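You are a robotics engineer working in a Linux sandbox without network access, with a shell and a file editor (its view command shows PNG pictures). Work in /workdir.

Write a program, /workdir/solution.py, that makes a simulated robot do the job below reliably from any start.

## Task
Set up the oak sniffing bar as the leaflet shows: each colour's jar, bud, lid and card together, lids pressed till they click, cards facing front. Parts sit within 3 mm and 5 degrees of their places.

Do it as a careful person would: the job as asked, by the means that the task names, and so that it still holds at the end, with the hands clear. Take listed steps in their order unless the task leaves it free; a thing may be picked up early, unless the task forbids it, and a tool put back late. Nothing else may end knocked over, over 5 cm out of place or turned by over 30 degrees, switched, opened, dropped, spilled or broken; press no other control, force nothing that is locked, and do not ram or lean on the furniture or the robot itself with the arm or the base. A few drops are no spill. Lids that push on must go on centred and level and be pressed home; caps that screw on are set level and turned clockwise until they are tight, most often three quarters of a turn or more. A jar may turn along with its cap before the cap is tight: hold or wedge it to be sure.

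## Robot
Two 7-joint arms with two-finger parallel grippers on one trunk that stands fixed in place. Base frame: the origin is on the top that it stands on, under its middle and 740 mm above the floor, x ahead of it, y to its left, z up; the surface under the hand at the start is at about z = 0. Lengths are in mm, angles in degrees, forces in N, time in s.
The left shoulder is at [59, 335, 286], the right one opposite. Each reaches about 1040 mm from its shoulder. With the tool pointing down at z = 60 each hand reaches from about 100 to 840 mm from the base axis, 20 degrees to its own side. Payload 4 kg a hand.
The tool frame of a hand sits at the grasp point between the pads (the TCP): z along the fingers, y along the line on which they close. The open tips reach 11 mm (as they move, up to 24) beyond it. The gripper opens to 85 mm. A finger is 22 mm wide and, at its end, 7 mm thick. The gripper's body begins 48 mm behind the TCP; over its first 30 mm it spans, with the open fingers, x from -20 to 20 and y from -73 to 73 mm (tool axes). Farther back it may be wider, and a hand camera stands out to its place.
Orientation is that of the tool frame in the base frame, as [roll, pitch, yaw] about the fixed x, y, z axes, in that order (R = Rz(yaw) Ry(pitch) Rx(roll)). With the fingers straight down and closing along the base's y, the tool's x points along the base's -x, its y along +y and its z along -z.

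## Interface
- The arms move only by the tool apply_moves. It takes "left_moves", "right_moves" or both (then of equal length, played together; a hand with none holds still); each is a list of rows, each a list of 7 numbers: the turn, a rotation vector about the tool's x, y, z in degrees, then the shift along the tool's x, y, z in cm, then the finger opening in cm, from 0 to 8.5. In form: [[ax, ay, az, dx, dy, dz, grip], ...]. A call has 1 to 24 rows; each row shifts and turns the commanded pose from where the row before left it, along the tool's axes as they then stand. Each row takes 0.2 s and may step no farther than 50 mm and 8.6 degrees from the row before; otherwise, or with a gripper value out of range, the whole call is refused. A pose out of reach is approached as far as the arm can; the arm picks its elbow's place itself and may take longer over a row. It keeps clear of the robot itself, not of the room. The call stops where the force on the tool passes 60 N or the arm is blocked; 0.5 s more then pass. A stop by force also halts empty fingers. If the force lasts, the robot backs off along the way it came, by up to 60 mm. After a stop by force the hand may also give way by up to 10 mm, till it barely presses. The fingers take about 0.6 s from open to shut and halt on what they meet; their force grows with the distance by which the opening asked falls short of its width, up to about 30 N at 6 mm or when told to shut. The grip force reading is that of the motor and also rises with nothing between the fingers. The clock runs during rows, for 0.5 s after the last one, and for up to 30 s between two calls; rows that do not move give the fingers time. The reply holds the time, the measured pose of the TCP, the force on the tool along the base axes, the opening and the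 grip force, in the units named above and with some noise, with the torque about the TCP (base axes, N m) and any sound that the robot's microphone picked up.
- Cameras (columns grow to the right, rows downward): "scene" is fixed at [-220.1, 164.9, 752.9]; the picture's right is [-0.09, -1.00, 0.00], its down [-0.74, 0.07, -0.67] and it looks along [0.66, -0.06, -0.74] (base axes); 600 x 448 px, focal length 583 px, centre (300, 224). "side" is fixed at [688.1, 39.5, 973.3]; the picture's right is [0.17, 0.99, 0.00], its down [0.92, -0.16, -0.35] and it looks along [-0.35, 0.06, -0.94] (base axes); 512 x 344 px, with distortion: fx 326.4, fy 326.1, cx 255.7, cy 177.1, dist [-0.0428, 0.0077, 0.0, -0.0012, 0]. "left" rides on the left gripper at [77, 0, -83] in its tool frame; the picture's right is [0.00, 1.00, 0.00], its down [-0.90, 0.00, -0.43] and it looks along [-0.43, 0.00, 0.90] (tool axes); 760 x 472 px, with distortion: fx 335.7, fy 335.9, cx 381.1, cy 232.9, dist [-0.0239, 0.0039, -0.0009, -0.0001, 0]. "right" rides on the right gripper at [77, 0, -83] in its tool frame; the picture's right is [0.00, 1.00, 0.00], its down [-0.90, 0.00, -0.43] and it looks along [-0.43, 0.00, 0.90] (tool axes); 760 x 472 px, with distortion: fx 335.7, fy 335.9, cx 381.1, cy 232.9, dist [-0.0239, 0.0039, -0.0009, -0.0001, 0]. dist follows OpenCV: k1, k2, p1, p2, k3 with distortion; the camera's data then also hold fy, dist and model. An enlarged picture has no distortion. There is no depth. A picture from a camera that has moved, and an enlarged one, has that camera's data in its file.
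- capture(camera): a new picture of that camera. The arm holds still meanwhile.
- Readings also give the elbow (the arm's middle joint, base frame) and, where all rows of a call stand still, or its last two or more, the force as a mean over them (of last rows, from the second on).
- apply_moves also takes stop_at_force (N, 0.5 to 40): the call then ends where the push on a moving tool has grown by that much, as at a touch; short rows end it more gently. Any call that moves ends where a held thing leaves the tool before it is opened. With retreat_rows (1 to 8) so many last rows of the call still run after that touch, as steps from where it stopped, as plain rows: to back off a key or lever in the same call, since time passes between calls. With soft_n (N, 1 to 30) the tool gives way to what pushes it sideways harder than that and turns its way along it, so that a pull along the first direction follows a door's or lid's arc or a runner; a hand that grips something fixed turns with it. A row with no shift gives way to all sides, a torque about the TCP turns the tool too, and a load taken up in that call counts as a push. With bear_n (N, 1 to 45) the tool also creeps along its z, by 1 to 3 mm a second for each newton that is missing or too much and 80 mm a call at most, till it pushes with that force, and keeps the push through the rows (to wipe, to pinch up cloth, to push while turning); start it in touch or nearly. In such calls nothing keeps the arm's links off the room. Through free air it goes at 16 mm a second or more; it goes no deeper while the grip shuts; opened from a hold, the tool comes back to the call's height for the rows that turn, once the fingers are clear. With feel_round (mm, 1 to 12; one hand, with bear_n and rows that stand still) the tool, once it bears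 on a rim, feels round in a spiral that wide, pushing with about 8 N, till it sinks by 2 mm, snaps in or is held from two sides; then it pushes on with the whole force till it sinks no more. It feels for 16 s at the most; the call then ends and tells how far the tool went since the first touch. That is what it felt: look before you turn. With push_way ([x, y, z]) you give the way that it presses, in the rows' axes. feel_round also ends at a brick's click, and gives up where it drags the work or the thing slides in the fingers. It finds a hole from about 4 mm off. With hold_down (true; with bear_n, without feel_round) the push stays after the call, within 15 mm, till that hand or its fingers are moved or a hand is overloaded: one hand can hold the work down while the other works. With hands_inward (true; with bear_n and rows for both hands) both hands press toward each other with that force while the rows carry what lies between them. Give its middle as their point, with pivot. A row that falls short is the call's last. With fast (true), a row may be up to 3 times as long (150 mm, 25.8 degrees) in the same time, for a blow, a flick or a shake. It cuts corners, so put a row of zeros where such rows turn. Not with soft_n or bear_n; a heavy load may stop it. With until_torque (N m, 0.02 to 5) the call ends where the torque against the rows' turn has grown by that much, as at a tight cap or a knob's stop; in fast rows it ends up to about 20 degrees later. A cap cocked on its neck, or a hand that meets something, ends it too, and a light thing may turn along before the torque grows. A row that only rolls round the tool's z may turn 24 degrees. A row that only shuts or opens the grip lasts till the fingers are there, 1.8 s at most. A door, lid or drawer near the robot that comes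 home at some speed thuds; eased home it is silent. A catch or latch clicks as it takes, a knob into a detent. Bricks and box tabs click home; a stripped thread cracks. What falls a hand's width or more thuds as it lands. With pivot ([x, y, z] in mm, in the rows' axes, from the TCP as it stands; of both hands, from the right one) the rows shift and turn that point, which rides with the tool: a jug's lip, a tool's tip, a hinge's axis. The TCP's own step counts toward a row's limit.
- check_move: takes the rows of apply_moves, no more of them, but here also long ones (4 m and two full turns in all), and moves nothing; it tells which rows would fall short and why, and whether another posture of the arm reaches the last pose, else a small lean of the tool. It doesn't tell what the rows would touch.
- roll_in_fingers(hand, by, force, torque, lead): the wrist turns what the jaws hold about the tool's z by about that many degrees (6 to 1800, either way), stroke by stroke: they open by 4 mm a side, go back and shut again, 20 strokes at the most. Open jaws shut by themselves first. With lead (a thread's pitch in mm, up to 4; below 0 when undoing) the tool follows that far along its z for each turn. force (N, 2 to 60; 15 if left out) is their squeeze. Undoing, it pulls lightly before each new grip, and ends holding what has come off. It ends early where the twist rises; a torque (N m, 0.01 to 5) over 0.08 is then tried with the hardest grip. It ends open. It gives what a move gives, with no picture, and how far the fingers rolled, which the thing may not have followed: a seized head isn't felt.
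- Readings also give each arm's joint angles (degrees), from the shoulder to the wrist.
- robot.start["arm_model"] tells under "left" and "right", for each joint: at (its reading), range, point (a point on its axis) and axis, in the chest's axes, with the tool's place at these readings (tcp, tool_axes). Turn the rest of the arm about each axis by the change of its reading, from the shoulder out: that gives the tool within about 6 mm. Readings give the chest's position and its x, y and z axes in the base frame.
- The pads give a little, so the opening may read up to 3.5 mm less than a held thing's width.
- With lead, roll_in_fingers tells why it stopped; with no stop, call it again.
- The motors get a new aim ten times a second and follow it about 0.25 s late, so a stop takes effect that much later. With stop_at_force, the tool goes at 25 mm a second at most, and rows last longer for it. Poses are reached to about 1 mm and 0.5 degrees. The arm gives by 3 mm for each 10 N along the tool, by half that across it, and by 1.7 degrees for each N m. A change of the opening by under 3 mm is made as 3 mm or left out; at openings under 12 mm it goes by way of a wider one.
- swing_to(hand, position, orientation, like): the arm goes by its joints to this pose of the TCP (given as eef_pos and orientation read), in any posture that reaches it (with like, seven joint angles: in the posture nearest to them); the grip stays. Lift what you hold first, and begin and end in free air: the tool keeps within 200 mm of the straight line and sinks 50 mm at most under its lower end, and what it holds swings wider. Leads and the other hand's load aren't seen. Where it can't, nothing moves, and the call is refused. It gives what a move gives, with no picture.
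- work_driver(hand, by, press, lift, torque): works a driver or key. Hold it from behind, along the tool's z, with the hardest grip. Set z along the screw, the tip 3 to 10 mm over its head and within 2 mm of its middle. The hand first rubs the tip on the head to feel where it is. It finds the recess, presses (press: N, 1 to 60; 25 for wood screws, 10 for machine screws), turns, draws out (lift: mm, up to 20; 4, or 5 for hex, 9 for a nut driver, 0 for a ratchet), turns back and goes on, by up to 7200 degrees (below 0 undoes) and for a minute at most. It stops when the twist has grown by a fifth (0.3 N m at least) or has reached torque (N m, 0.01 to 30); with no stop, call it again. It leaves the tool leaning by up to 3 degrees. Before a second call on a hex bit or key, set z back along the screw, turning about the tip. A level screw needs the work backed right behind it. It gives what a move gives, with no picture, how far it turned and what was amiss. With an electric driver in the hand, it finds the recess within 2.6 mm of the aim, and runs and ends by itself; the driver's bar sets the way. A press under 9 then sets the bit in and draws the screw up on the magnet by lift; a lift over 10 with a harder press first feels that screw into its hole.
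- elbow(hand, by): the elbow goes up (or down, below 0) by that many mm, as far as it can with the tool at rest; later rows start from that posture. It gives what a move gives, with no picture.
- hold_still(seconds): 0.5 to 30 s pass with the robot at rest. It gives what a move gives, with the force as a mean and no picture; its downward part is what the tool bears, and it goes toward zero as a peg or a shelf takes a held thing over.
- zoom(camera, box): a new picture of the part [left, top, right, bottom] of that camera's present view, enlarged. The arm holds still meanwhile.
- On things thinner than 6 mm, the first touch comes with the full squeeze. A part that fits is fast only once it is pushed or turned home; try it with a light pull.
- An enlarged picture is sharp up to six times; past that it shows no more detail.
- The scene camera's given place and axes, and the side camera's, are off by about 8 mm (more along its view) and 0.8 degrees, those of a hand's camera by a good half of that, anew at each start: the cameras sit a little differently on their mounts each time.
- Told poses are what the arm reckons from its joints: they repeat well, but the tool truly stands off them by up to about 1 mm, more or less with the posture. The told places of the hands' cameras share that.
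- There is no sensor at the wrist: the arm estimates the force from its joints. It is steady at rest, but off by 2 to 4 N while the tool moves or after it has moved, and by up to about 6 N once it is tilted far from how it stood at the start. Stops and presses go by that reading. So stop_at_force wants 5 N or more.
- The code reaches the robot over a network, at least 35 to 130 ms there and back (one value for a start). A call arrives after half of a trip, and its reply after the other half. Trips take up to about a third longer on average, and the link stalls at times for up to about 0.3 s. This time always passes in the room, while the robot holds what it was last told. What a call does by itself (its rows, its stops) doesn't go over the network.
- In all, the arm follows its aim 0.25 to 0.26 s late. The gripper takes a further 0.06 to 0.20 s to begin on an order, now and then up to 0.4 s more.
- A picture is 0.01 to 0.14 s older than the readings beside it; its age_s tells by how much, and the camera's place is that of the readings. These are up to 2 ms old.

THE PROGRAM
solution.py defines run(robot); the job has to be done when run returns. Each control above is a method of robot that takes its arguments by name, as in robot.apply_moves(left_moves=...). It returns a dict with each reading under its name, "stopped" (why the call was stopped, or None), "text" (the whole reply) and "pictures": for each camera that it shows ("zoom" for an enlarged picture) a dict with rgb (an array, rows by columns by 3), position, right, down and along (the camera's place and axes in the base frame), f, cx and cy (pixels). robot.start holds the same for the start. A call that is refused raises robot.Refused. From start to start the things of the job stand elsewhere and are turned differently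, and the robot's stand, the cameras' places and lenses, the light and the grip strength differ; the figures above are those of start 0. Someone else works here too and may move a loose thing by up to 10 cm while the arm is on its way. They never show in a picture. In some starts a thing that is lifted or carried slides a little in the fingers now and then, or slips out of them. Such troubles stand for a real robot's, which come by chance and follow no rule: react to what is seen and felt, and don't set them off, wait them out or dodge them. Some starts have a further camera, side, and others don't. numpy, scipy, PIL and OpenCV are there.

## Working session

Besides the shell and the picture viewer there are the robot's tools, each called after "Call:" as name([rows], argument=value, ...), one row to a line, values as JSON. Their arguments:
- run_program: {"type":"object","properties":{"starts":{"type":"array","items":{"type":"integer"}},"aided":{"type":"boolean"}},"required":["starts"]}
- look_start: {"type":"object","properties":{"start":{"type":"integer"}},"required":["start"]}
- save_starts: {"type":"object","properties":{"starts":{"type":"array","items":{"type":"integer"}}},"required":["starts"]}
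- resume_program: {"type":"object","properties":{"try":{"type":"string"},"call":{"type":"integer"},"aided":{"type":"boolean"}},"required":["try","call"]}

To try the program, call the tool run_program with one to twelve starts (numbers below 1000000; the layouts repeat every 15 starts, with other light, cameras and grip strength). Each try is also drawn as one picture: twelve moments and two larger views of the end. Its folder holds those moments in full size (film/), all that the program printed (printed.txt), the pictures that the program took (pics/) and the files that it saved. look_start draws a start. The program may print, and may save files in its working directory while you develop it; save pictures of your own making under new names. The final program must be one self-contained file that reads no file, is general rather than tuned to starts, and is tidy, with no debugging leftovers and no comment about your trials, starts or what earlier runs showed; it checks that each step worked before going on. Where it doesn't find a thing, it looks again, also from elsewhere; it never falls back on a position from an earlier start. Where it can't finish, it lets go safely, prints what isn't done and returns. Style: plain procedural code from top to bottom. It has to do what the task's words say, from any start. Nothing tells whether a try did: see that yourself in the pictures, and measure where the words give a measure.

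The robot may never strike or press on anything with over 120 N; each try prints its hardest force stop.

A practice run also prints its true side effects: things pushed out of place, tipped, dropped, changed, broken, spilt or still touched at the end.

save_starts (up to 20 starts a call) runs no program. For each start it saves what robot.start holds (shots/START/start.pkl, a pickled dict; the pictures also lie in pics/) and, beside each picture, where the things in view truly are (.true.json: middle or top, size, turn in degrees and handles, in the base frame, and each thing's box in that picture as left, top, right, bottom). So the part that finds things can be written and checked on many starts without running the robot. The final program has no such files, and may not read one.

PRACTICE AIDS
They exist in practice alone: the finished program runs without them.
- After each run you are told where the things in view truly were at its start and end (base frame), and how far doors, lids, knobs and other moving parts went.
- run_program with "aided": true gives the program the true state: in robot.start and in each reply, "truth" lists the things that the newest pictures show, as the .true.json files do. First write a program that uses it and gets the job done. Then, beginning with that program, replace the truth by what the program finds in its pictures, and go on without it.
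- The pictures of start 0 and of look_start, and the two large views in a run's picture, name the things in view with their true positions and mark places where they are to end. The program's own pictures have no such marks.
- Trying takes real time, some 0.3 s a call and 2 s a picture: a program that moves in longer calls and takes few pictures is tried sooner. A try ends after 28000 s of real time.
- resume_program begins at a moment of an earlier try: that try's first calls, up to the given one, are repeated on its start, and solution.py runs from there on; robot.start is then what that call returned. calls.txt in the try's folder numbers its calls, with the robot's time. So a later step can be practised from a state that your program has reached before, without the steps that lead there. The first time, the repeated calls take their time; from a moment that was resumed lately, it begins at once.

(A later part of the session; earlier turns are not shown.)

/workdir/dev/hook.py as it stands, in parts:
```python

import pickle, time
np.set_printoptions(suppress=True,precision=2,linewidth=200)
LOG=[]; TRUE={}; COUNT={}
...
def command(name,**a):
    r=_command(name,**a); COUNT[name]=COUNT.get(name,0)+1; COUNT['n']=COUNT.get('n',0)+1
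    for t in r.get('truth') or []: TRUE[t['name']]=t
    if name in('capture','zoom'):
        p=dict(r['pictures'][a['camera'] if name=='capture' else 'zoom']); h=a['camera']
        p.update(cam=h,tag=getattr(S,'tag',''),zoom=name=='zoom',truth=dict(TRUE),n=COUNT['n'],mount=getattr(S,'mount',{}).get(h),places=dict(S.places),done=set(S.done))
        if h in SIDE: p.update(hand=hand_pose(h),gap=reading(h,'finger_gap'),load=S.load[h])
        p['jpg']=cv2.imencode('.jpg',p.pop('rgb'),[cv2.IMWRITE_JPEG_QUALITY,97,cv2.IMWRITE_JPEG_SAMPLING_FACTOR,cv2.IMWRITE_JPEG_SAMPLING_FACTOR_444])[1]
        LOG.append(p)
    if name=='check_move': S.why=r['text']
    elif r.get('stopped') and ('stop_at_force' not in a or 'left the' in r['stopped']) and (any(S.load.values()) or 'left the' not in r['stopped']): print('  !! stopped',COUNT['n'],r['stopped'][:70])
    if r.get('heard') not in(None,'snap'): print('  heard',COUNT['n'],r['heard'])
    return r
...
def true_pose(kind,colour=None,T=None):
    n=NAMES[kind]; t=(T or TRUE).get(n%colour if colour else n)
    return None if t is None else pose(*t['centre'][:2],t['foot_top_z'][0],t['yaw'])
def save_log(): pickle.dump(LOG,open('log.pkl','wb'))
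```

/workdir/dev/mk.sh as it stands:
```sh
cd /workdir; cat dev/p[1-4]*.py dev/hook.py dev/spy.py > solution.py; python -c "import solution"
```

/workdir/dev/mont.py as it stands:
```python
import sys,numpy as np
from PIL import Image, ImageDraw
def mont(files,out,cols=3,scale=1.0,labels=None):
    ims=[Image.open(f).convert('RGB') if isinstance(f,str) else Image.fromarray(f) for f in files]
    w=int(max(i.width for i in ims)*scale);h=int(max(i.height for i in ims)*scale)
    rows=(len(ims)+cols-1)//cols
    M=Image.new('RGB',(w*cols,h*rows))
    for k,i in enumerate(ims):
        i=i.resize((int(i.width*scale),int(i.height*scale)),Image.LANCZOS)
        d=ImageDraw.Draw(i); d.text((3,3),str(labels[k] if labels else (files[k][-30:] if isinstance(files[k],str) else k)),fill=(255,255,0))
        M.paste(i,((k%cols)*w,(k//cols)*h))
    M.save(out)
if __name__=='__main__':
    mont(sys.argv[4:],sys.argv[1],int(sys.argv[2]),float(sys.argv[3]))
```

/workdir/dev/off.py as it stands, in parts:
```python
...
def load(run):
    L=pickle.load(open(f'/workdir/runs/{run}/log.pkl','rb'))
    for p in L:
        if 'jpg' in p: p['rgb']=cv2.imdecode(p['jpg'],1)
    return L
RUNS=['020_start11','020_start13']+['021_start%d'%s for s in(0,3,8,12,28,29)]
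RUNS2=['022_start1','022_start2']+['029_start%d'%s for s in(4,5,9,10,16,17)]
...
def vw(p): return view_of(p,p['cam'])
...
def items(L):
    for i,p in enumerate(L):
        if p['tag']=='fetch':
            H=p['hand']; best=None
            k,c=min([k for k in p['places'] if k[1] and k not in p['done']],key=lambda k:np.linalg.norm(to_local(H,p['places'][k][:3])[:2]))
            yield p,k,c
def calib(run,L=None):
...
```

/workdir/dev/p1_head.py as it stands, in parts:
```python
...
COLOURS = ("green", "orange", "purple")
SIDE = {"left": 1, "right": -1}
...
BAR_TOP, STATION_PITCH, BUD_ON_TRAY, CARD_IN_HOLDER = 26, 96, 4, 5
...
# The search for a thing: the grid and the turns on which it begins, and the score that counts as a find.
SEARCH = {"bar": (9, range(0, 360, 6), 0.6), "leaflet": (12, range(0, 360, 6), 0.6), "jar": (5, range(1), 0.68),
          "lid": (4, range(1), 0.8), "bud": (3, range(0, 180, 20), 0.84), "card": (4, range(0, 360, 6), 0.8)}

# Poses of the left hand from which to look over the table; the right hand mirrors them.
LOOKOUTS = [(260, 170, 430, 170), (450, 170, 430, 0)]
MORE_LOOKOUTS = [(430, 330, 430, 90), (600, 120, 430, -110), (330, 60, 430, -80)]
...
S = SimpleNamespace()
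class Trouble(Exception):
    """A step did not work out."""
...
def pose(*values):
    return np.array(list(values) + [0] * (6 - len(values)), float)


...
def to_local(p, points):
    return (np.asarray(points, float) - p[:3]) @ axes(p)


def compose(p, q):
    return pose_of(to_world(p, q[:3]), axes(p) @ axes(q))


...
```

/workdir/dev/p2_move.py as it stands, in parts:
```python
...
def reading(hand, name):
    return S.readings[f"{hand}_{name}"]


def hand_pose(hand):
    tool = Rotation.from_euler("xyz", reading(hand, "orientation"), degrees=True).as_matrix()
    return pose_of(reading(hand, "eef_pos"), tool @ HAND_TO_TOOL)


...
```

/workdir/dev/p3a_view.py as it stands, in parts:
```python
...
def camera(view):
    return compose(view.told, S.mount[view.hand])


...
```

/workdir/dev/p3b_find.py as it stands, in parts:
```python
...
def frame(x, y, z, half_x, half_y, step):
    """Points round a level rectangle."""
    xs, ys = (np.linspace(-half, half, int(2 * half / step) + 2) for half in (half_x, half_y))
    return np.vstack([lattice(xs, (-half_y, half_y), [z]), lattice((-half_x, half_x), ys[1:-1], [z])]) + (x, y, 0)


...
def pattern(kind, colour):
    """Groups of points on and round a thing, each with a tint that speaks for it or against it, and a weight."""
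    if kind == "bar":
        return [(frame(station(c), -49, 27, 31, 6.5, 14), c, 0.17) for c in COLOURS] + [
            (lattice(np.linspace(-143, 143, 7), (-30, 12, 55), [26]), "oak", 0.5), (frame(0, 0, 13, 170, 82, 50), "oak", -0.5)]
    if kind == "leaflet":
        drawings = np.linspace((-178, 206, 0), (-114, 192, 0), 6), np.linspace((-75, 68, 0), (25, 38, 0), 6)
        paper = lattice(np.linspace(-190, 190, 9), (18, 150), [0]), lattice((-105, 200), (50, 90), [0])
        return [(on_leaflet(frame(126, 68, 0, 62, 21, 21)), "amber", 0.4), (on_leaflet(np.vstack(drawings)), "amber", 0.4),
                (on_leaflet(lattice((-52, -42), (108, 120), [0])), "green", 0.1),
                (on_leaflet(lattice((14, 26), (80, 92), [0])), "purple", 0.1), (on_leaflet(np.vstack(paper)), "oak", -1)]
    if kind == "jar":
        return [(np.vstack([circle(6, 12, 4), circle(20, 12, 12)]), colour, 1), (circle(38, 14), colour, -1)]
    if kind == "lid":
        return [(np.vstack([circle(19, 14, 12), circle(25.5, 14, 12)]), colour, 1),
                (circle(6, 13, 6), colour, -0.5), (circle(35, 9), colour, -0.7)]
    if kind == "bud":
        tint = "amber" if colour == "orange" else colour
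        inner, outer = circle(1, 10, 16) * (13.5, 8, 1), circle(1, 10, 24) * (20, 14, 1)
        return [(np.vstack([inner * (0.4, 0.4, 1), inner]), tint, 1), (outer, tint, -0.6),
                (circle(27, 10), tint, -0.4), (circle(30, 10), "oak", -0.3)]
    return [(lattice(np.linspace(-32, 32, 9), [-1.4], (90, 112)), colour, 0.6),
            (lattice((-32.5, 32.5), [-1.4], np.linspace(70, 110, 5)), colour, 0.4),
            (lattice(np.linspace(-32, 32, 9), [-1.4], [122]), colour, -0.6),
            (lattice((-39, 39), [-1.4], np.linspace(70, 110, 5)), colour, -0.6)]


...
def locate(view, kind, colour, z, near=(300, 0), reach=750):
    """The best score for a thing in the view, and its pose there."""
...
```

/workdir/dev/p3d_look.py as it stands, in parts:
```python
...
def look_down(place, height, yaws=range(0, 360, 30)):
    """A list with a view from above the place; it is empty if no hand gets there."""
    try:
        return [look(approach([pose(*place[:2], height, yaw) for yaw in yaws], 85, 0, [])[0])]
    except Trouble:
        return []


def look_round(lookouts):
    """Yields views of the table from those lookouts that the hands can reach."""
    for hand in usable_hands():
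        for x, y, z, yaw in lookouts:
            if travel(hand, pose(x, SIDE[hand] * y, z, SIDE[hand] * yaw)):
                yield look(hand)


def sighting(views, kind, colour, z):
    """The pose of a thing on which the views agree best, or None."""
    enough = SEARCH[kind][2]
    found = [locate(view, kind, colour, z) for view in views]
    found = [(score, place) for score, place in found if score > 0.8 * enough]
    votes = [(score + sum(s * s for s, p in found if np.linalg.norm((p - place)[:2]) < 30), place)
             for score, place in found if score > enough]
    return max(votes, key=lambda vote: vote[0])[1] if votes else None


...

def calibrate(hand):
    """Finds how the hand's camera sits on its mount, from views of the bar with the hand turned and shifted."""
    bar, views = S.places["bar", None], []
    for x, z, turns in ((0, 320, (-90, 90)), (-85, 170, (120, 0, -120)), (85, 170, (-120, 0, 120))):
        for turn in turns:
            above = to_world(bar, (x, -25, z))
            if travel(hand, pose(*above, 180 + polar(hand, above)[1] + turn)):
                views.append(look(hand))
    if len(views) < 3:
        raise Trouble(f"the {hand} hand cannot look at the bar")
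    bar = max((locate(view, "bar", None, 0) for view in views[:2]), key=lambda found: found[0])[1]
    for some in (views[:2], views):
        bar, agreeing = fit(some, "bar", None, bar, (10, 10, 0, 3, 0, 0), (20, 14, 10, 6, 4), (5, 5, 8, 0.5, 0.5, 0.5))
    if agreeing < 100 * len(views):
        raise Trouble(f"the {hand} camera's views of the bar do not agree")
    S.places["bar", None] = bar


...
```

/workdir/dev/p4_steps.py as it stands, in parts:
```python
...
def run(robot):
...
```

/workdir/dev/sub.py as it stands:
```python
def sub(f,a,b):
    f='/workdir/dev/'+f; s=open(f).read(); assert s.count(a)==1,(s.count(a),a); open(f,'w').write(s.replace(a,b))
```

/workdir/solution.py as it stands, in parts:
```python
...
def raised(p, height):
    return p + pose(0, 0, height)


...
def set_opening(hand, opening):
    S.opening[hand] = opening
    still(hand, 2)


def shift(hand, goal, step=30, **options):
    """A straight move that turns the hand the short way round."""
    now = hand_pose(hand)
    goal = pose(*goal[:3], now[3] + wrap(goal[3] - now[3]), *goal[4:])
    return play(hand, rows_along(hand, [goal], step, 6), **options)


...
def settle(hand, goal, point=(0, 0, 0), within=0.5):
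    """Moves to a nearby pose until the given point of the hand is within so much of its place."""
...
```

Call:
run_program(starts=[0,3], aided=true)

```text
start 0: the program crashed; ended at 197 s after 117 calls; force stops 0; side effects: none; picture: runs/030_start0/film.png
truly, at the start (base frame, mm): oak jar bar middle [427.0, 78.0, 14.0], turned -153.0 degrees; green sniffing jar middle [426.0, 439.0, 26.0], turned -171.0 degrees; green bud middle [125.0, 28.0, 14.0], turned -36.0 degrees; green name card middle [247.0, -126.0, 63.0], turned -124.0 degrees; orange sniffing jar middle [540.0, 270.0, 26.0], turned -126.0 degrees; orange bud middle [167.0, 114.0, 14.0], turned -22.0 degrees; orange name card middle [279.0, -147.0, 63.0], turned -124.0 degrees; purple sniffing jar middle [398.0, 336.0, 26.0], turned -161.0 degrees; purple bud middle [146.0, 71.0, 14.0], turned -8.0 degrees; purple name card middle [216.0, -105.0, 63.0], turned -124.0 degrees; green lens lid middle [660.0, 173.0, 8.0], turned -133.0 degrees; orange lens lid middle [514.0, 365.0, 8.0], turned -129.0 degrees; purple lens lid middle [743.0, 212.0, 8.0], turned -165.0 degrees; leaflet middle [572.0, -139.0, 133.0], turned -139.0 degrees; card holder middle [246.0, -125.0, 13.0], turned -124.0 degrees; sample tray middle [146.0, 71.0, 4.0], turned -116.0 degrees
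truly, at the end (base frame, mm): oak jar bar middle [427.0, 78.0, 14.0], turned -153.0 degrees; green sniffing jar middle [426.0, 439.0, 26.0], turned -171.0 degrees; green bud middle [125.0, 28.0, 14.0], turned -36.0 degrees; green name card middle [247.0, -126.0, 63.0], turned -124.0 degrees; orange sniffing jar middle [540.0, 270.0, 26.0], turned -126.0 degrees; orange bud middle [167.0, 114.0, 14.0], turned -22.0 degrees; orange name card middle [279.0, -147.0, 63.0], turned -124.0 degrees; purple sniffing jar middle [398.0, 336.0, 26.0], turned -161.0 degrees; purple bud middle [146.0, 71.0, 14.0], turned -8.0 degrees; purple name card middle [216.0, -105.0, 63.0], turned -124.0 degrees; green lens lid middle [660.0, 173.0, 8.0], turned -133.0 degrees; orange lens lid middle [514.0, 365.0, 8.0], turned -129.0 degrees; purple lens lid middle [743.0, 212.0, 8.0], turned -165.0 degrees
117 196.5
Traceback (most recent call last):
  File "solution.py", line 1045, in run
    try: _run(robot)
         ~~~~^^^^^^^
  File "solution.py", line 962, in run
    survey()
    ~~~~~~^^
  File "solution.py", line 1012, in survey
    _survey()
    ~~~~~~~^^
  File "solution.py", line 719, in survey
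    find_cards(views)
    ~~~~~~~~~~^^^^^^^
  File "solution.py", line 688, in find_cards
    find(views, "card", colour, CARD_IN_HOLDER)
    ~~~~^^^^^^^^^^^^^^^^^^^^^^^^^^^^^^^^^^^^^^^
  File "solution.py", line 672, in find
    raise Trouble("it is nowhere to be seen" if colour else f"the {kind} is nowhere to be seen")
<run_path>.Trouble: it is nowhere to be seen

start 3: the program crashed; ended at 169 s after 100 calls; force stops 0; side effects: none; picture: runs/030_start3/film.png
truly, at the start (base frame, mm): oak jar bar middle [302.0, -53.0, 14.0], turned -64.0 degrees; green sniffing jar middle [-6.0, 116.0, 26.0], turned -29.0 degrees; green bud middle [336.0, -415.0, 14.0], turned 14.0 degrees; green name card middle [528.0, -175.0, 63.0], turned -9.0 degrees; orange sniffing jar middle [136.0, 130.0, 26.0], turned -39.0 degrees; orange bud middle [297.0, -327.0, 14.0], turned 28.0 degrees; orange name card middle [534.0, -138.0, 63.0], turned -9.0 degrees; purple sniffing jar middle [93.0, -53.0, 26.0], turned -45.0 degrees; purple bud middle [316.0, -371.0, 14.0], turned 42.0 degrees; purple name card middle [522.0, -213.0, 63.0], turned -9.0 degrees; green lens lid middle [297.0, 169.0, 8.0], turned -51.0 degrees; orange lens lid middle [53.0, 188.0, 8.0], turned -53.0 degrees; purple lens lid middle [150.0, 260.0, 8.0], turned -56.0 degrees; leaflet middle [509.0, 195.0, 133.0], turned -49.0 degrees; card holder middle [528.0, -177.0, 13.0], turned -9.0 degrees; sample tray middle [316.0, -371.0, 4.0], turned -66.0 degrees
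truly, at the end (base frame, mm): oak jar bar middle [302.0, -53.0, 14.0], turned -64.0 degrees; green sniffing jar middle [-6.0, 116.0, 26.0], turned -29.0 degrees; green bud middle [336.0, -415.0, 14.0], turned 14.0 degrees; green name card middle [528.0, -175.0, 63.0], turned -9.0 degrees; orange sniffing jar middle [136.0, 130.0, 26.0], turned -39.0 degrees; orange bud middle [297.0, -327.0, 14.0], turned 28.0 degrees; orange name card middle [534.0, -138.0, 63.0], turned -9.0 degrees; purple sniffing jar middle [93.0, -53.0, 26.0], turned -45.0 degrees; purple bud middle [316.0, -371.0, 14.0], turned 42.0 degrees; purple name card middle [522.0, -213.0, 63.0], turned -9.0 degrees; green lens lid middle [297.0, 169.0, 8.0], turned -51.0 degrees; orange lens lid middle [53.0, 188.0, 8.0], turned -53.0 degrees; purple lens lid middle [150.0, 260.0, 8.0], turned -56.0 degrees; leaflet middle [509.0, 195.0, 133.0], turned -49.0 degrees
100 168.9
Traceback (most recent call last):
  File "solution.py", line 1045, in run
    try: _run(robot)
         ~~~~^^^^^^^
  File "solution.py", line 962, in run
    survey()
    ~~~~~~^^
  File "solution.py", line 1012, in survey
    _survey()
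    ~~~~~~~^^
  File "solution.py", line 719, in survey
    find_cards(views)
    ~~~~~~~~~~^^^^^^^
  File "solution.py", line 682, in find_cards
    raise Trouble("the cards are nowhere to be seen")
<run_path>.Trouble: the cards are nowhere to be seen
```

```bash
cd /workdir; python - <<'E'
exec(open('dev/off.py').read())
ims=[]
for run in('030_start0','030_start3'):
    L=load(run); S.mount={h:[p for p in L if p['cam']==h][-1]['mount'] for h in SIDE}; S.done=set(); S.places={k:v for k,v in L[-1]['places'].items() if not k[1]}
    print(S.mount,[ (k,(v-true_pose(*k,L[-1]['truth']))[:4]) for k,v in S.places.items()])
    for p in L:
        if p['tag']=='calibrate': continue
        v=vw(p); t=true_pose('card','green',L[-1]['truth'])
        print(p['n'],p['tag'],p['cam'],p['hand'][:4].round(0),to_local(t,camera(v)[:3]).round(0),[round(float(locate(v,'card',c,5)[0]),2) for c in COLOURS])
        if p['tag']=='look_down' or run.endswith('3') and p['n']>60: ims.append(p['rgb'])
mont(ims[:6],'dev/m1.png',3,0.7)
E
```

```text
{'left': array([ 6.99, -0.82, -1.24,  0.29, -0.35, -0.13]), 'right': array([-1.67, -0.49, -6.07,  0.36,  0.06,  0.1 ])} [(('bar', None), array([-0.02,  0.21,  0.  , -0.2 ])), (('leaflet', None), array([  2.21,   0.37,   0.  , 358.45]))]
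7 look_round right [ 260. -170.  431. -170.] [-27.  93. 515.] [0.33, 0.18, 0.33]
11 look_round right [ 450. -169.  430.    0.] [-32. 128. 514.] [0.44, 0.46, 0.45]
17 look_round left [260. 170. 430. 170.] [-279.  -80.  509.] [0.52, 0.95, 0.47]
21 look_round left [451. 170. 429.   0.] [-322.  -64.  508.] [0.47, 0.49, 0.43]
77 look_down right [ 255. -128.  231.  -78.] [-58. -51. 314.] [1.0, 1.0, 0.26]
80 look_round right [ 430. -330.  431.  -90.] [  1. 219. 514.] [0.0, 0.0, 0.0]
88 look_round right [331. -60. 431.  80.] [-30.  66. 515.] [0.44, 0.46, 0.45]
92 look_round right [ 260. -170.  431. -170.] [-29.  91. 515.] [0.33, 0.19, 0.33]
96 look_round right [ 450. -171.  430.   -0.] [-32. 128. 514.] [0.43, 0.46, 0.45]
102 look_round left [430. 330. 431.  90.] [-413.  -65.  509.] [0.44, 0.43, 0.43]
110 look_round left [329.  60. 431. -80.] [-262.  -84.  509.] [0.7, 0.82, 0.46]
113 look_round left [260. 170. 431. 170.] [-279.  -79.  510.] [0.45, 0.95, 0.48]
117 look_round left [450. 170. 430.   0.] [-322.  -65.  508.] [0.45, 0.48, 0.43]
{'left': array([ 0.72, -1.8 ,  0.23, -0.19,  0.05, -0.2 ]), 'right': array([-1.35,  0.85,  5.79, -0.17,  0.34, -0.19])} [(('bar', None), array([ 0.4 , -0.16,  0.  ,  0.47])), (('leaflet', None), array([ -0.21,   2.61,   0.  , 360.43]))]
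7 look_round right [ 260. -169.  430. -170.] [-196.  -11.  504.] [0.45, 0.46, 0.45]
11 look_round right [ 450. -170.  430.   -0.] [-150.  -20.  504.] [0.37, 0.18, 0.37]
17 look_round left [260. 170. 429. 170.] [-239.  296.  506.] [0.37, 0.52, 0.48]
21 look_round left [450. 169. 429.   0.] [-207.  316.  507.] [0.4, 0.17, 0.0]
77 look_round right [ 429. -329.  431.  -90.] [-86. -95. 504.] [0.36, 0.22, 0.58]
85 look_round right [331. -60. 430.  80.] [-213.    9.  504.] [0.46, 0.45, 0.5]
92 look_round left [429. 330. 430.  90.] [-165.  406.  507.] [0.36, 0.34, 0.47]
100 look_round left [329.  60. 430. -80.] [-257.  275.  507.] [0.39, 0.52, 0.42]
```

View /workdir/dev/m1.png

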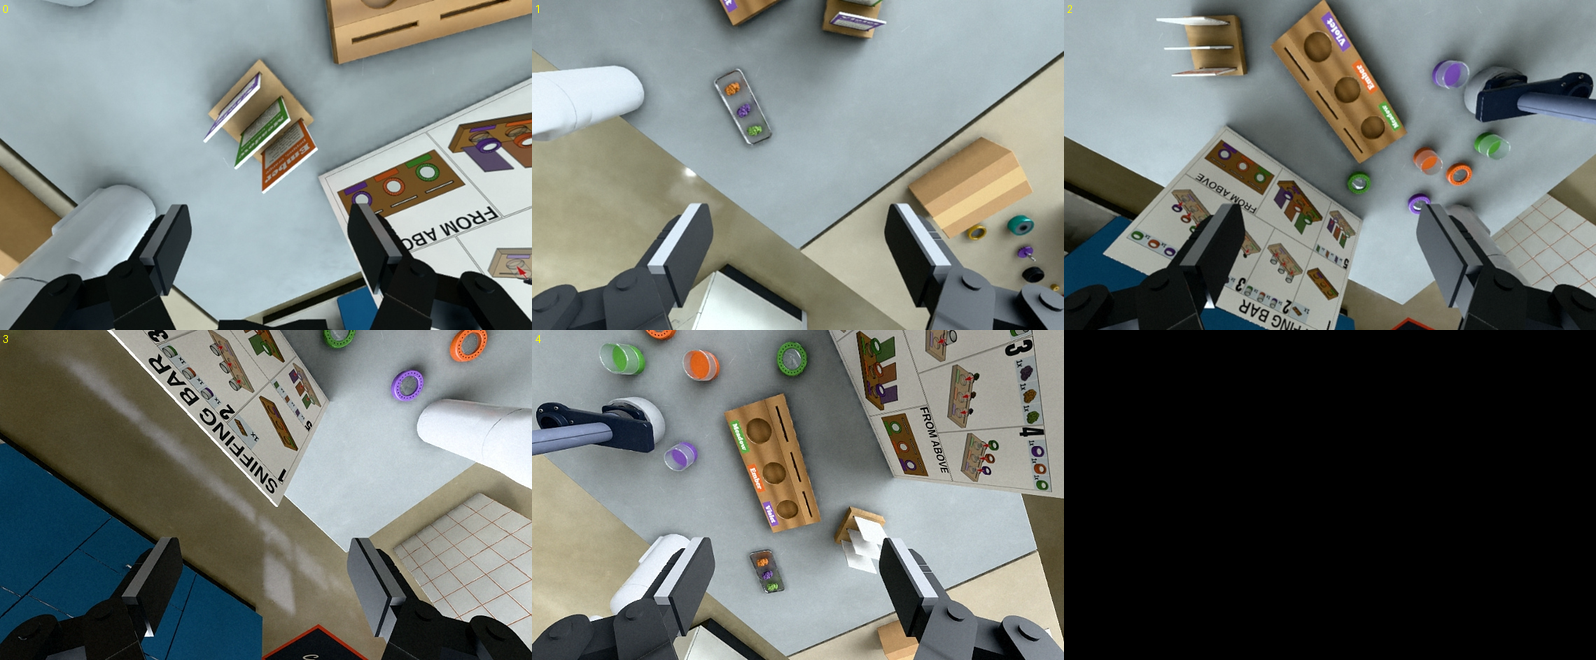

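```bash
cd /workdir/dev && python - <<'E'
from sub import sub
sub('p3b_find.py','''    if kind == "jar":
''','''    if kind == "holder":
        around = frame(0, 0, 13, 62, 66, 20)
        return [(frame(0, 0, 26, 42, 46, 15), "oak", 0.7), (around, "oak", -0.7), (around, "white", 0.3)]
    if kind == "jar":
''')
sub('p1_head.py','''SEARCH = {"bar": (9, range(0, 360, 6), 0.6), "leaflet": (12, range(0, 360, 6), 0.6), "jar": (5, range(1), 0.68),
          "lid": (4, range(1), 0.8), "bud": (3, range(0, 180, 20), 0.84), "card": (4, range(0, 360, 6), 0.8)}''','''SEARCH = {"bar": (9, range(0, 360, 6), 0.6), "leaflet": (12, range(0, 360, 6), 0.6),
          "holder": (8, range(0, 180, 12), 0.5), "jar": (5, range(1), 0.68), "lid": (4, range(1), 0.8),
          "bud": (3, range(0, 180, 20), 0.84), "card": (4, range(0, 360, 6), 0.75)}''')
s=open('p3d_look.py').read()
a=s.index('def sighting('); b=s.index('def calibrate(')
s=s[:a]+'''def sightings(views, kind, colour, z):
    """The poses at which the views show a thing, first the one on which they agree best."""
    enough = SEARCH[kind][2]
    found = [locate(view, kind, colour, z) for view in views]
    found = [(score, place) for score, place in found if score > 0.8 * enough]
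    votes = [(score + sum(s * s for s, p in found if np.linalg.norm((p - place)[:2]) < 30), place)
             for score, place in found if score > enough]
    return [place for _, place in sorted(votes, key=lambda vote: -vote[0])]


def find(views, kind, colour, z=0):
    """Finds a thing in the views, and adds views from other lookouts for as long as it is not seen."""
    more = look_round(MORE_LOOKOUTS + LOOKOUTS)
    while not (seen := sightings(views, kind, colour, z)):
        if (view := next(more, None)) is None:
            raise Trouble(f"no view shows the {kind}")
        views.append(view)
    S.places[kind, colour] = seen[0]


def round_the_holder(views):
    """Yields views from all sides of what looks like the card holder, then from other lookouts."""
    for place in sightings(views, "holder", None, 0):
        for yaw in range(0, 360, 90):
            yield from look_down(place, 230, (yaw, yaw - 20, yaw + 20))
    yield from look_round(MORE_LOOKOUTS)


def find_cards(views):
    """Finds the cards by their printed fronts; one that is seen tells from where to look at all three."""
    more = round_the_holder(views)
    while not (seen := [place for c in COLOURS for place in sightings(views, "card", c, CARD_IN_HOLDER)]):
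        if (view := next(more, None)) is None:
            raise Trouble("no view shows the cards")
        views.append(view)
    views += look_down(compose(seen[0], pose(0, -70)), 230, seen[0][3] + np.array([90, 70, 110, 50, 130]))
    for colour in COLOURS:
        find(views, "card", colour, CARD_IN_HOLDER)
    S.places["holder", None] = pose(*np.mean([S.places["card", c][:2] for c in COLOURS], axis=0), 0, seen[0][3])


'''+s[b:]
open('p3d_look.py','w').write(s)
E
sh mk.sh; cd ..; python - <<'E'
exec(open('dev/off.py').read())
for run in RUNS+RUNS2:
    L=load(run); calib(run,L)
    H=[p for p in L if p['tag']=='survey'][:6]
    if len(H)==6: H=[H[i] for i in(0,2,3,5)]
    H=H[:4]
    T=L[-1]['truth'] if run in RUNS else L[12]['truth']; h=true_pose('holder',T=T)
    S.places={('bar',None):true_pose('bar',T=T),('leaflet',None):true_pose('leaflet',T=T)}
    V=[vw(p) for p in H]
    print(run,[int(np.linalg.norm((q-h)[:2])) for q in sightings(V,'holder',None,0)],end='; ')
E
```

```text
020_start11 [6, 11, 1066]; 020_start13 [423, 379]; 021_start0 [9, 7]; 021_start3 [447, 9]; 021_start8 [431, 14]; 021_start12 [10, 15]; 021_start28 [426, 12]; 021_start29 [9, 369, 848]; 022_start1 [12, 393]; 022_start2 [14, 5]; 029_start4 [9, 6]; 029_start5 [8, 9]; 029_start9 [400, 17]; 029_start10 [6, 14]; 029_start16 [12, 375]; 029_start17 [6, 415]; 
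```

Call:
run_program(starts=[0,3], aided=true)

```text
start 0: the program ran to its end; ended at 975 s after 1270 calls; force stops 0; side effects: none; picture: runs/031_start0/film.png
truly, at the start (base frame, mm): oak jar bar middle [427.0, 78.0, 14.0], turned -153.0 degrees; green sniffing jar middle [426.0, 439.0, 26.0], turned -171.0 degrees; green bud middle [125.0, 28.0, 14.0], turned -36.0 degrees; green name card middle [247.0, -126.0, 63.0], turned -124.0 degrees; orange sniffing jar middle [540.0, 270.0, 26.0], turned -126.0 degrees; orange bud middle [167.0, 114.0, 14.0], turned -22.0 degrees; orange name card middle [279.0, -147.0, 63.0], turned -124.0 degrees; purple sniffing jar middle [398.0, 336.0, 26.0], turned -161.0 degrees; purple bud middle [146.0, 71.0, 14.0], turned -8.0 degrees; purple name card middle [216.0, -105.0, 63.0], turned -124.0 degrees; green lens lid middle [660.0, 173.0, 8.0], turned -133.0 degrees; orange lens lid middle [514.0, 365.0, 8.0], turned -129.0 degrees; purple lens lid middle [743.0, 212.0, 8.0], turned -165.0 degrees; leaflet middle [572.0, -139.0, 133.0], turned -139.0 degrees; card holder middle [246.0, -125.0, 13.0], turned -124.0 degrees; sample tray middle [146.0, 71.0, 4.0], turned -116.0 degrees
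truly, at the end (base frame, mm): oak jar bar middle [427.0, 78.0, 14.0], turned -153.0 degrees; green sniffing jar middle [510.0, 128.0, 41.0], turned -158.0 degrees; green bud middle [510.0, 123.0, 45.0], turned 27.0 degrees; green name card middle [247.0, -126.0, 63.0], turned -124.0 degrees; orange sniffing jar middle [424.0, 85.0, 41.0], turned -173.0 degrees; orange bud middle [422.0, 88.0, 45.0], turned 9.0 degrees; orange name card middle [448.0, 37.0, 72.0], turned -153.0 degrees; purple sniffing jar middle [400.0, 333.0, 26.0], turned -161.0 degrees; purple bud middle [345.0, 35.0, 25.0], turned 29.0 degrees; purple name card middle [359.0, 1.0, 72.0], turned -153.0 degrees; green lens lid middle [510.0, 128.0, 69.0], turned 179.0 degrees; orange lens lid middle [424.0, 85.0, 69.0], turned -12.0 degrees; purple lens lid middle [335.0, 44.0, 36.0], turned 134.0 degrees
TROUBLE 240 jar purple no hand finds a clear way there
TROUBLE 353 jar purple no hand finds a clear way there
TROUBLE 472 jar purple no hand finds a clear way there
TROUBLE 590 jar purple no hand finds a clear way there
TROUBLE 711 jar purple no hand finds a clear way there
TROUBLE 826 jar purple no hand finds a clear way there
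bud g [1 5 0] y-1 t0 l 877  g7:19.3/0.9 f0.7
bud o [-1 -4  0] y-18 t60 l 902  g2:18.8/0.9 f0.7
bud p [ -4  10 -20] y-2 t60 l 924  g1:20.7/1.3 f1.1
lid p [  1  -3 -33] y-73 t1 l 1027 REDO 
TROUBLE 1027 lid purple it is not seen in its seat
Not done: the purple lid (no view shows the lid)
TROUBLE 1072 card green no hand finds a clear way there
Not done: the green card (no view shows the card)
card o [0 4 0] y0 t5 r 1169 REDO 
card o [0 0 0] y0 t0 r 1197  
  MOVED 1223 orange name card [446.0, 41.0, 73.0] -153.0 -> [448.0, 37.0, 72.0] -153.0 5
card p [ 0 -4  0] y0 t5 r 1223 REDO 
TROUBLE 1223 card purple it is not seen in its seat
Not done: the purple card (no view shows the card)
1270 974.5

start 3: the program ran to its end; ended at 732 s after 540 calls; force stops 0; side effects: sb bud purple broken; picture: runs/031_start3/film.png
truly, at the start (base frame, mm): oak jar bar middle [302.0, -53.0, 14.0], turned -64.0 degrees; green sniffing jar middle [-6.0, 116.0, 26.0], turned -29.0 degrees; green bud middle [336.0, -415.0, 14.0], turned 14.0 degrees; green name card middle [528.0, -175.0, 63.0], turned -9.0 degrees; orange sniffing jar middle [136.0, 130.0, 26.0], turned -39.0 degrees; orange bud middle [297.0, -327.0, 14.0], turned 28.0 degrees; orange name card middle [534.0, -138.0, 63.0], turned -9.0 degrees; purple sniffing jar middle [93.0, -53.0, 26.0], turned -45.0 degrees; purple bud middle [316.0, -371.0, 14.0], turned 42.0 degrees; purple name card middle [522.0, -213.0, 63.0], turned -9.0 degrees; green lens lid middle [297.0, 169.0, 8.0], turned -51.0 degrees; orange lens lid middle [53.0, 188.0, 8.0], turned -53.0 degrees; purple lens lid middle [150.0, 260.0, 8.0], turned -56.0 degrees; leaflet middle [509.0, 195.0, 133.0], turned -49.0 degrees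; card holder middle [528.0, -177.0, 13.0], turned -9.0 degrees; sample tray middle [316.0, -371.0, 4.0], turned -66.0 degrees
truly, at the end (base frame, mm): oak jar bar middle [302.0, -53.0, 14.0], turned -64.0 degrees; green sniffing jar middle [253.0, 29.0, 41.0], turned -62.0 degrees; green bud middle [253.0, 29.0, 45.0], turned 118.0 degrees; green name card middle [296.0, 51.0, 73.0], turned -64.0 degrees; orange sniffing jar middle [295.0, -56.0, 41.0], turned -102.0 degrees; orange bud middle [299.0, -56.0, 45.0], turned 115.0 degrees; orange name card middle [336.0, -37.0, 72.0], turned -64.0 degrees; purple sniffing jar middle [338.0, -142.0, 41.0], turned -108.0 degrees; purple bud middle [338.0, -140.0, 45.0], turned 113.0 degrees; purple name card middle [383.0, -121.0, 73.0], turned -64.0 degrees; green lens lid middle [253.0, 29.0, 69.0], turned -55.0 degrees; orange lens lid middle [295.0, -56.0, 69.0], turned -56.0 degrees; purple lens lid middle [338.0, -142.0, 69.0], turned -120.0 degrees
  survey pictures 22
bud g [ 0 -1  0] y1 t0 r 175  g1:19.6/3.1 f2.8
bud o [1 4 0] y-1 t0 r 197  g1:20.9/2.3 f1.7
TROUBLE 226 bud purple it has slipped out of the fingers
Not done: the purple bud (no view shows the bud)
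card g [0 4 0] y0 t5 r 399 REDO 
card g [ 0 -2  0] y0 t1 r 421  
card o [ 1 -4  0] y0 t5 r 451 REDO 
TROUBLE 451 card orange it is not seen in its seat
Not done: the orange card (no view shows the card)
card p [1 1 0] y0 t0 l 537  
540 732.5
```

```bash
cd /workdir; sed -n 205,232p runs/031_start3/calls.txt | cut -c1-220; ls runs/031_start3; python - <<'E'
exec(open('dev/off.py').read())
L=load('031_start0')
for p in L:
    if 130<p['n']<260 or 1027<=p['n']<1100: print(p['n'],p['tag'],p['cam'],p['hand'].round(0),p['load'] and p['load'][1].round(1))
print(L[30]['places'])
E
```

```text
205 297.9 s apply_moves
206 298.8 s apply_moves
207 300.6 s apply_moves
208 301.8 s apply_moves
209 303.0 s apply_moves
210 304.1 s apply_moves
211 305.3 s apply_moves
212 306.5 s apply_moves
213 307.7 s apply_moves
214 308.9 s apply_moves
215 310.1 s apply_moves
216 311.3 s apply_moves
217 312.5 s apply_moves
218 313.6 s apply_moves
219 314.8 s apply_moves
220 316.0 s apply_moves
221 317.2 s apply_moves
222 318.4 s apply_moves
223 319.6 s apply_moves
224 320.8 s apply_moves
225 320.9 s check_move
226 324.6 s apply_moves
227 326.2 s apply_moves
228 327.6 s apply_moves
229 327.7 s check_move
230 331.9 s apply_moves
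231 332.0 s capture
232 332.1 s check_move
calls.txt
film
film.png
log.pkl
pics
printed.txt
solution.py
133 fetch left [401. 344. 135.  30.   0.  -0.] None
139 fetch left [400. 336.  89.  30.   0.  -0.] None
249 look_down left [400. 336. 260.  30.   0.  -0.] None
252 fetch left [408. 340. 136.  30.   0.  -0.] None
254 fetch left [400. 335.  89.  30.  -0.   0.] None
1027 set_up left [337.  42. 140.  57.   1.  -0.] None
1032 look_down left [338.  41. 260.  60.  -0.   0.] None
1035 look_round left [429. 331. 429.  90.   0.   0.] None
1043 look_round left [331.  60. 430. -80.  -0.   0.] None
1046 look_round left [261. 169. 430. 170.  -0.   0.] None
1050 look_round left [450. 170. 429.  -0.   0.   0.] None
1056 look_round right [ 431. -330.  431.  -90.    0.   -0.] None
1064 look_round right [330. -60. 429.  80.   0.  -0.] None
1068 look_round right [ 260. -170.  430. -170.    0.   -0.] None
1072 look_round right [ 450. -170.  429.    0.    0.   -0.] None
1077 look_down right [ 247. -125.  259.  120.    0.   -0.] None
1081 look_round right [ 429. -330.  429.  -90.    0.    0.] None
1089 look_round right [330. -61. 430.  80.   0.   0.] None
1092 look_round right [ 260. -170.  430. -170.    0.    0.] None
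1096 look_round right [ 450. -170.  430.   -0.    0.    0.] None
{('bar', None): array([ 428.26,   77.62,    0.29, -153.19,   -0.  ,    0.01]), ('leaflet', None): array([ 572.7 , -139.19,    0.  ,  219.8 ,    0.  ,    0.  ]), ('card', 'green'): array([ 246.68, -126.55,    5.  ,  236.8 ,    0.  ,    0.  ]), ('card', 'orange'): array([ 275.81, -144.74,    5.  ,  233.82,    0.  ,    0.  ]), ('card', 'purple'): array([ 216.32, -104.18,    5.  ,  236.2 ,    0.  ,    0.  ]), ('holder', None): array([ 246.27, -125.16,    0.  ,  237.45,    0.  ,    0.  ]), ('lid', 'green'): array([659.79, 173.75,   0.  ,   0.  ,   0.  ,   0.  ]), ('lid', 'orange'): array([513.97, 365.33,   0.  ,   0.  ,   0.  ,   0.  ]), ('lid', 'purple'): array([742.63, 212.75,   0.  ,   0.  ,   0.  ,   0.  ]), ('jar', 'purple'): array([400.71, 344.33,   0.  ,   0.  ,   0.  ,   0.  ]), ('bud', 'green'): array([125.92,  28.15,   4.  , 154.  ,   0.  ,   0.  ]), ('bud', 'orange'): array([168.38, 115.13,   4.  , 154.17,   0.  ,   0.  ]), ('bud', 'purple'): array([145.39,  71.15,   4.  , 157.9 ,   0.  ,   0.  ])}
```

```bash
cd /workdir; python - <<'E'
exec(open('dev/off.py').read())
for run in RUNS+RUNS2+['031_start0','031_start3']:
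    L=load(run); T=L[-1]['truth'] if run in RUNS else L[13]['truth']
    print(run,[(T[c+' bud']['size'],T[c+' bud']['tilt']) for c in COLOURS], T['green name card']['size'],T['green sniffing jar']['size'])
E
cd dev; python - <<'E'
from sub import sub
sub('hook.py',"    if name=='check_move': S.why=r['text']\n","""    h=getattr(S,'active','right'); R=S.readings
    CALLS.append('%d %s %s %s gap %.1f/%.1f ask %.1f F%s %s %s %s'%(COUNT['n'],'<'.join(f.function for f in inspect.stack(0)[2:6]),h[0],hand_pose(h).round(1),reading(h,'finger_gap'),reading(h,'finger_force'),S.opening[h],reading(h,'ft_force'),(r.get('stopped') or '')[:60],r.get('heard') or '',r['text'][:150].replace('\\n',' ') if name=='check_move' else ''))
    if name=='check_move': S.why=r['text']
""")
sub('hook.py',"import pickle, time","import pickle, time, inspect")
sub('hook.py',"LOG=[];","LOG=[]; CALLS=[];")
sub('hook.py',"def save_log(): pickle.dump(LOG,open('log.pkl','wb'))","def save_log(): pickle.dump(LOG,open('log.pkl','wb')); open('trace.txt','w').write('\\n'.join(CALLS))")
E
cd ..; python - <<'E'
exec(open('dev/off.py').read())
L=load('031_start3'); ims=[]
for p in L:
    if 160<p['n']<232 and p['tag'] in('fetch','aim'): print(p['n'],p['tag'],p['hand'].round(1),p['gap'],[ (p['truth'][c+' bud']['centre'],p['truth'][c+' bud']['yaw'],p['truth'][c+' bud']['tilt']) for c in COLOURS[2:]]); ims.append(p['rgb'][150:400,280:480])
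mont(ims,'dev/m1.png',6,1.5)
E
```

```text
020_start11 [([34.0, 22.0, 19.0], 0), ([34.0, 22.0, 19.0], 0), ([34.0, 22.0, 19.0], 0)] [70.0, 3.0, 115.0] [50.0, 50.0, 52.0]
020_start13 [([34.0, 22.0, 19.0], 0), ([34.0, 22.0, 19.0], 0), ([34.0, 22.0, 19.0], 0)] [70.0, 3.0, 115.0] [50.0, 50.0, 52.0]
021_start0 [([34.0, 22.0, 19.0], 0), ([34.0, 22.0, 19.0], 0), ([34.0, 22.0, 19.0], 0)] [70.0, 3.0, 115.0] [50.0, 50.0, 52.0]
021_start3 [([34.0, 22.0, 19.0], 0), ([34.0, 22.0, 19.0], 0), ([34.0, 22.0, 19.0], 0)] [70.0, 3.0, 115.0] [50.0, 50.0, 52.0]
021_start8 [([34.0, 22.0, 19.0], 0), ([34.0, 22.0, 19.0], 0), ([34.0, 22.0, 19.0], 0)] [70.0, 3.0, 115.0] [50.0, 50.0, 52.0]
021_start12 [([34.0, 22.0, 19.0], 0), ([34.0, 22.0, 19.0], 0), ([34.0, 22.0, 19.0], 0)] [70.0, 3.0, 115.0] [50.0, 50.0, 52.0]
021_start28 [([34.0, 22.0, 19.0], 0), ([34.0, 22.0, 19.0], 0), ([34.0, 22.0, 19.0], 0)] [70.0, 3.0, 115.0] [50.0, 50.0, 52.0]
021_start29 [([34.0, 22.0, 19.0], 0), ([34.0, 22.0, 19.0], 0), ([34.0, 22.0, 19.0], 0)] [70.0, 3.0, 115.0] [50.0, 50.0, 52.0]
022_start1 [([34.0, 22.0, 19.0], 0), ([34.0, 22.0, 19.0], 0), ([34.0, 22.0, 19.0], 0)] [70.0, 3.0, 115.0] [50.0, 50.0, 52.0]
022_start2 [([34.0, 22.0, 19.0], 0), ([34.0, 22.0, 19.0], 0), ([34.0, 22.0, 19.0], 0)] [70.0, 3.0, 115.0] [50.0, 50.0, 52.0]
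029_start4 [([34.0, 22.0, 19.0], 0), ([34.0, 22.0, 19.0], 0), ([34.0, 22.0, 19.0], 0)] [70.0, 3.0, 115.0] [50.0, 50.0, 52.0]
029_start5 [([34.0, 22.0, 19.0], 0), ([34.0, 22.0, 19.0], 0), ([34.0, 22.0, 19.0], 0)] [70.0, 3.0, 115.0] [50.0, 50.0, 52.0]
029_start9 [([34.0, 22.0, 19.0], 0), ([34.0, 22.0, 19.0], 0), ([34.0, 22.0, 19.0], 0)] [70.0, 3.0, 115.0] [50.0, 50.0, 52.0]
029_start10 [([34.0, 22.0, 19.0], 0), ([34.0, 22.0, 19.0], 0), ([34.0, 22.0, 19.0], 0)] [70.0, 3.0, 115.0] [50.0, 50.0, 52.0]
029_start16 [([34.0, 22.0, 19.0], 0), ([34.0, 22.0, 19.0], 0), ([34.0, 22.0, 19.0], 0)] [70.0, 3.0, 115.0] [50.0, 50.0, 52.0]
029_start17 [([34.0, 22.0, 19.0], 0), ([34.0, 22.0, 19.0], 0), ([34.0, 22.0, 19.0], 0)] [70.0, 3.0, 115.0] [50.0, 50.0, 52.0]
031_start0 [([34.0, 22.0, 19.0], 0), ([34.0, 22.0, 19.0], 0), ([34.0, 22.0, 19.0], 0)] [70.0, 3.0, 115.0] [50.0, 50.0, 52.0]
031_start3 [([34.0, 22.0, 19.0], 0), ([34.0, 22.0, 19.0], 0), ([34.0, 22.0, 19.0], 0)] [70.0, 3.0, 115.0] [50.0, 50.0, 52.0]
164 aim [251.1  29.1 143.6 -63.3   0.5  -0.2] 19.6 [([316.0, -371.0, 14.0], 42.0, 0)]
170 aim [252.4  29.8 104.7 -63.4  -0.1   0.3] 19.6 [([316.0, -371.0, 14.0], 42.0, 0)]
178 fetch [ 297.5 -324.9  122.6 -142.5  -10.1   -0.3] 34.4 [([316.0, -371.0, 14.0], 42.0, 0)]
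180 fetch [ 300.7 -324.7   62.4 -150.9   -9.8    0.1] 34.4 [([316.0, -371.0, 14.0], 42.0, 0)]
190 aim [292.6 -51.8 140.3 -63.4 -10.2  -0.5] 20.9 [([316.0, -371.0, 14.0], 42.0, 0)]
192 aim [293.5 -52.8 103.6 -63.6 -10.2   0.3] 20.9 [([316.0, -371.0, 14.0], 42.0, 0)]
200 fetch [ 315.5 -370.6  123.5 -131.1   -0.1   -0. ] 33.6 [([316.0, -371.0, 14.0], 42.0, 0)]
202 fetch [ 316.8 -370.9   62.6 -136.7   -0.1   -0.1] 33.6 [([316.0, -371.0, 14.0], 42.0, 0)]
```

```bash
cd /workdir; cat > dev/x2.py <<'E'

def run(robot):
    S.robot,S.readings,S.clicks=robot,robot.start,0
    S.opening={'right':34,'left':85}; S.load=dict.fromkeys(SIDE); S.places={}; S.done=set(); S.active=h='right'; S.mount=dict.fromkeys(SIDE,pose())
    H=hand_pose(h); print(H)
    for dz in (0,-2,-3.5,0,2):
        settle(h,raised(H,dz)); shift(h,raised(H,dz)); out=[]
        for i in range(5):
            set_opening(h,20.4); g,f=reading(h,'finger_gap'),reading(h,'finger_force')
            command('capture',camera=h); t=TRUE['purple bud']
            out.append('%.1f/%.1f t%d z%d'%(g,f,t['tilt'],t['centre'][2])); set_opening(h,26 if i%2 else 34)
        print(dz,round(hand_pose(h)[2],1),reading(h,'ft_force'),out)
    save_log()
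E
cat dev/p[1-4]*.py dev/hook.py dev/x2.py > solution.py; sed -n 200,205p runs/031_start3/calls.txt
```

```text
200 291.8 s capture
201 293.9 s apply_moves
202 294.0 s capture
203 294.9 s apply_moves
204 295.7 s apply_moves
205 297.9 s apply_moves
```

Call:
resume_program(try="031_start3", call=204, aided=true)

```text
start 3: the program ran to its end; ended at 368 s after 86 calls; force stops 0; side effects: none; picture: runs/032_start3/film.png
truly, at the start (base frame, mm): oak jar bar middle [302.0, -53.0, 14.0], turned -64.0 degrees; green sniffing jar middle [-6.0, 116.0, 26.0], turned -29.0 degrees; green bud middle [336.0, -415.0, 14.0], turned 14.0 degrees; green name card middle [528.0, -175.0, 63.0], turned -9.0 degrees; orange sniffing jar middle [136.0, 130.0, 26.0], turned -39.0 degrees; orange bud middle [297.0, -327.0, 14.0], turned 28.0 degrees; orange name card middle [534.0, -138.0, 63.0], turned -9.0 degrees; purple sniffing jar middle [93.0, -53.0, 26.0], turned -45.0 degrees; purple bud middle [316.0, -371.0, 14.0], turned 42.0 degrees; purple name card middle [522.0, -213.0, 63.0], turned -9.0 degrees; green lens lid middle [297.0, 169.0, 8.0], turned -51.0 degrees; orange lens lid middle [53.0, 188.0, 8.0], turned -53.0 degrees; purple lens lid middle [150.0, 260.0, 8.0], turned -56.0 degrees; leaflet middle [509.0, 195.0, 133.0], turned -49.0 degrees; card holder middle [528.0, -177.0, 13.0], turned -9.0 degrees; sample tray middle [316.0, -371.0, 4.0], turned -66.0 degrees
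truly, at the end (base frame, mm): oak jar bar middle [302.0, -53.0, 14.0], turned -64.0 degrees; green sniffing jar middle [252.0, 29.0, 41.0], turned -62.0 degrees; green bud middle [252.0, 29.0, 45.0], turned 117.0 degrees; green name card middle [528.0, -175.0, 63.0], turned -9.0 degrees; orange sniffing jar middle [295.0, -56.0, 41.0], turned -102.0 degrees; orange bud middle [299.0, -56.0, 45.0], turned 115.0 degrees; orange name card middle [534.0, -138.0, 63.0], turned -9.0 degrees; purple sniffing jar middle [338.0, -142.0, 41.0], turned -108.0 degrees; purple bud middle [316.0, -371.0, 14.0], turned 42.0 degrees; purple name card middle [522.0, -213.0, 63.0], turned -9.0 degrees; green lens lid middle [297.0, 169.0, 8.0], turned -51.0 degrees; orange lens lid middle [53.0, 188.0, 8.0], turned -53.0 degrees; purple lens lid middle [150.0, 260.0, 8.0], turned -56.0 degrees; sample tray middle [316.0, -371.0, 4.0], turned -66.0 degrees; card holder middle [528.0, -177.0, 13.0], turned -9.0 degrees
[ 316.9 -371.1   63.  -136.2    0.    -0.1]
0 62.7 [1.3, 0.7, 1.1] ['20.4/0.0 t0 z14', '20.4/0.0 t0 z14', '20.4/0.0 t0 z14', '20.4/0.0 t0 z14', '20.4/0.1 t0 z14']
-2 60.7 [1.4, 2.5, 0.5] ['20.4/0.0 t0 z14', '20.4/0.0 t0 z14', '20.4/0.1 t0 z14', '20.4/0.1 t0 z14', '20.4/0.0 t0 z14']
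-3.5 59.4 [1.6, 1.4, 0.1] ['20.4/0.0 t0 z14', '20.4/0.1 t0 z14', '20.4/0.1 t0 z14', '20.4/0.2 t0 z14', '20.4/0.1 t0 z14']
0 62.2 [0.5, 0.7, -0.1] ['20.4/0.0 t0 z14', '20.4/0.2 t0 z14', '20.4/0.1 t0 z14', '20.4/0.0 t0 z14', '20.4/0.0 t0 z14']
2 65.3 [-0.2, -0.4, -0.6] ['20.4/0.1 t0 z14', '20.4/0.1 t0 z14', '20.4/0.0 t0 z14', '20.4/0.0 t0 z14', '20.4/0.1 t0 z14']
```

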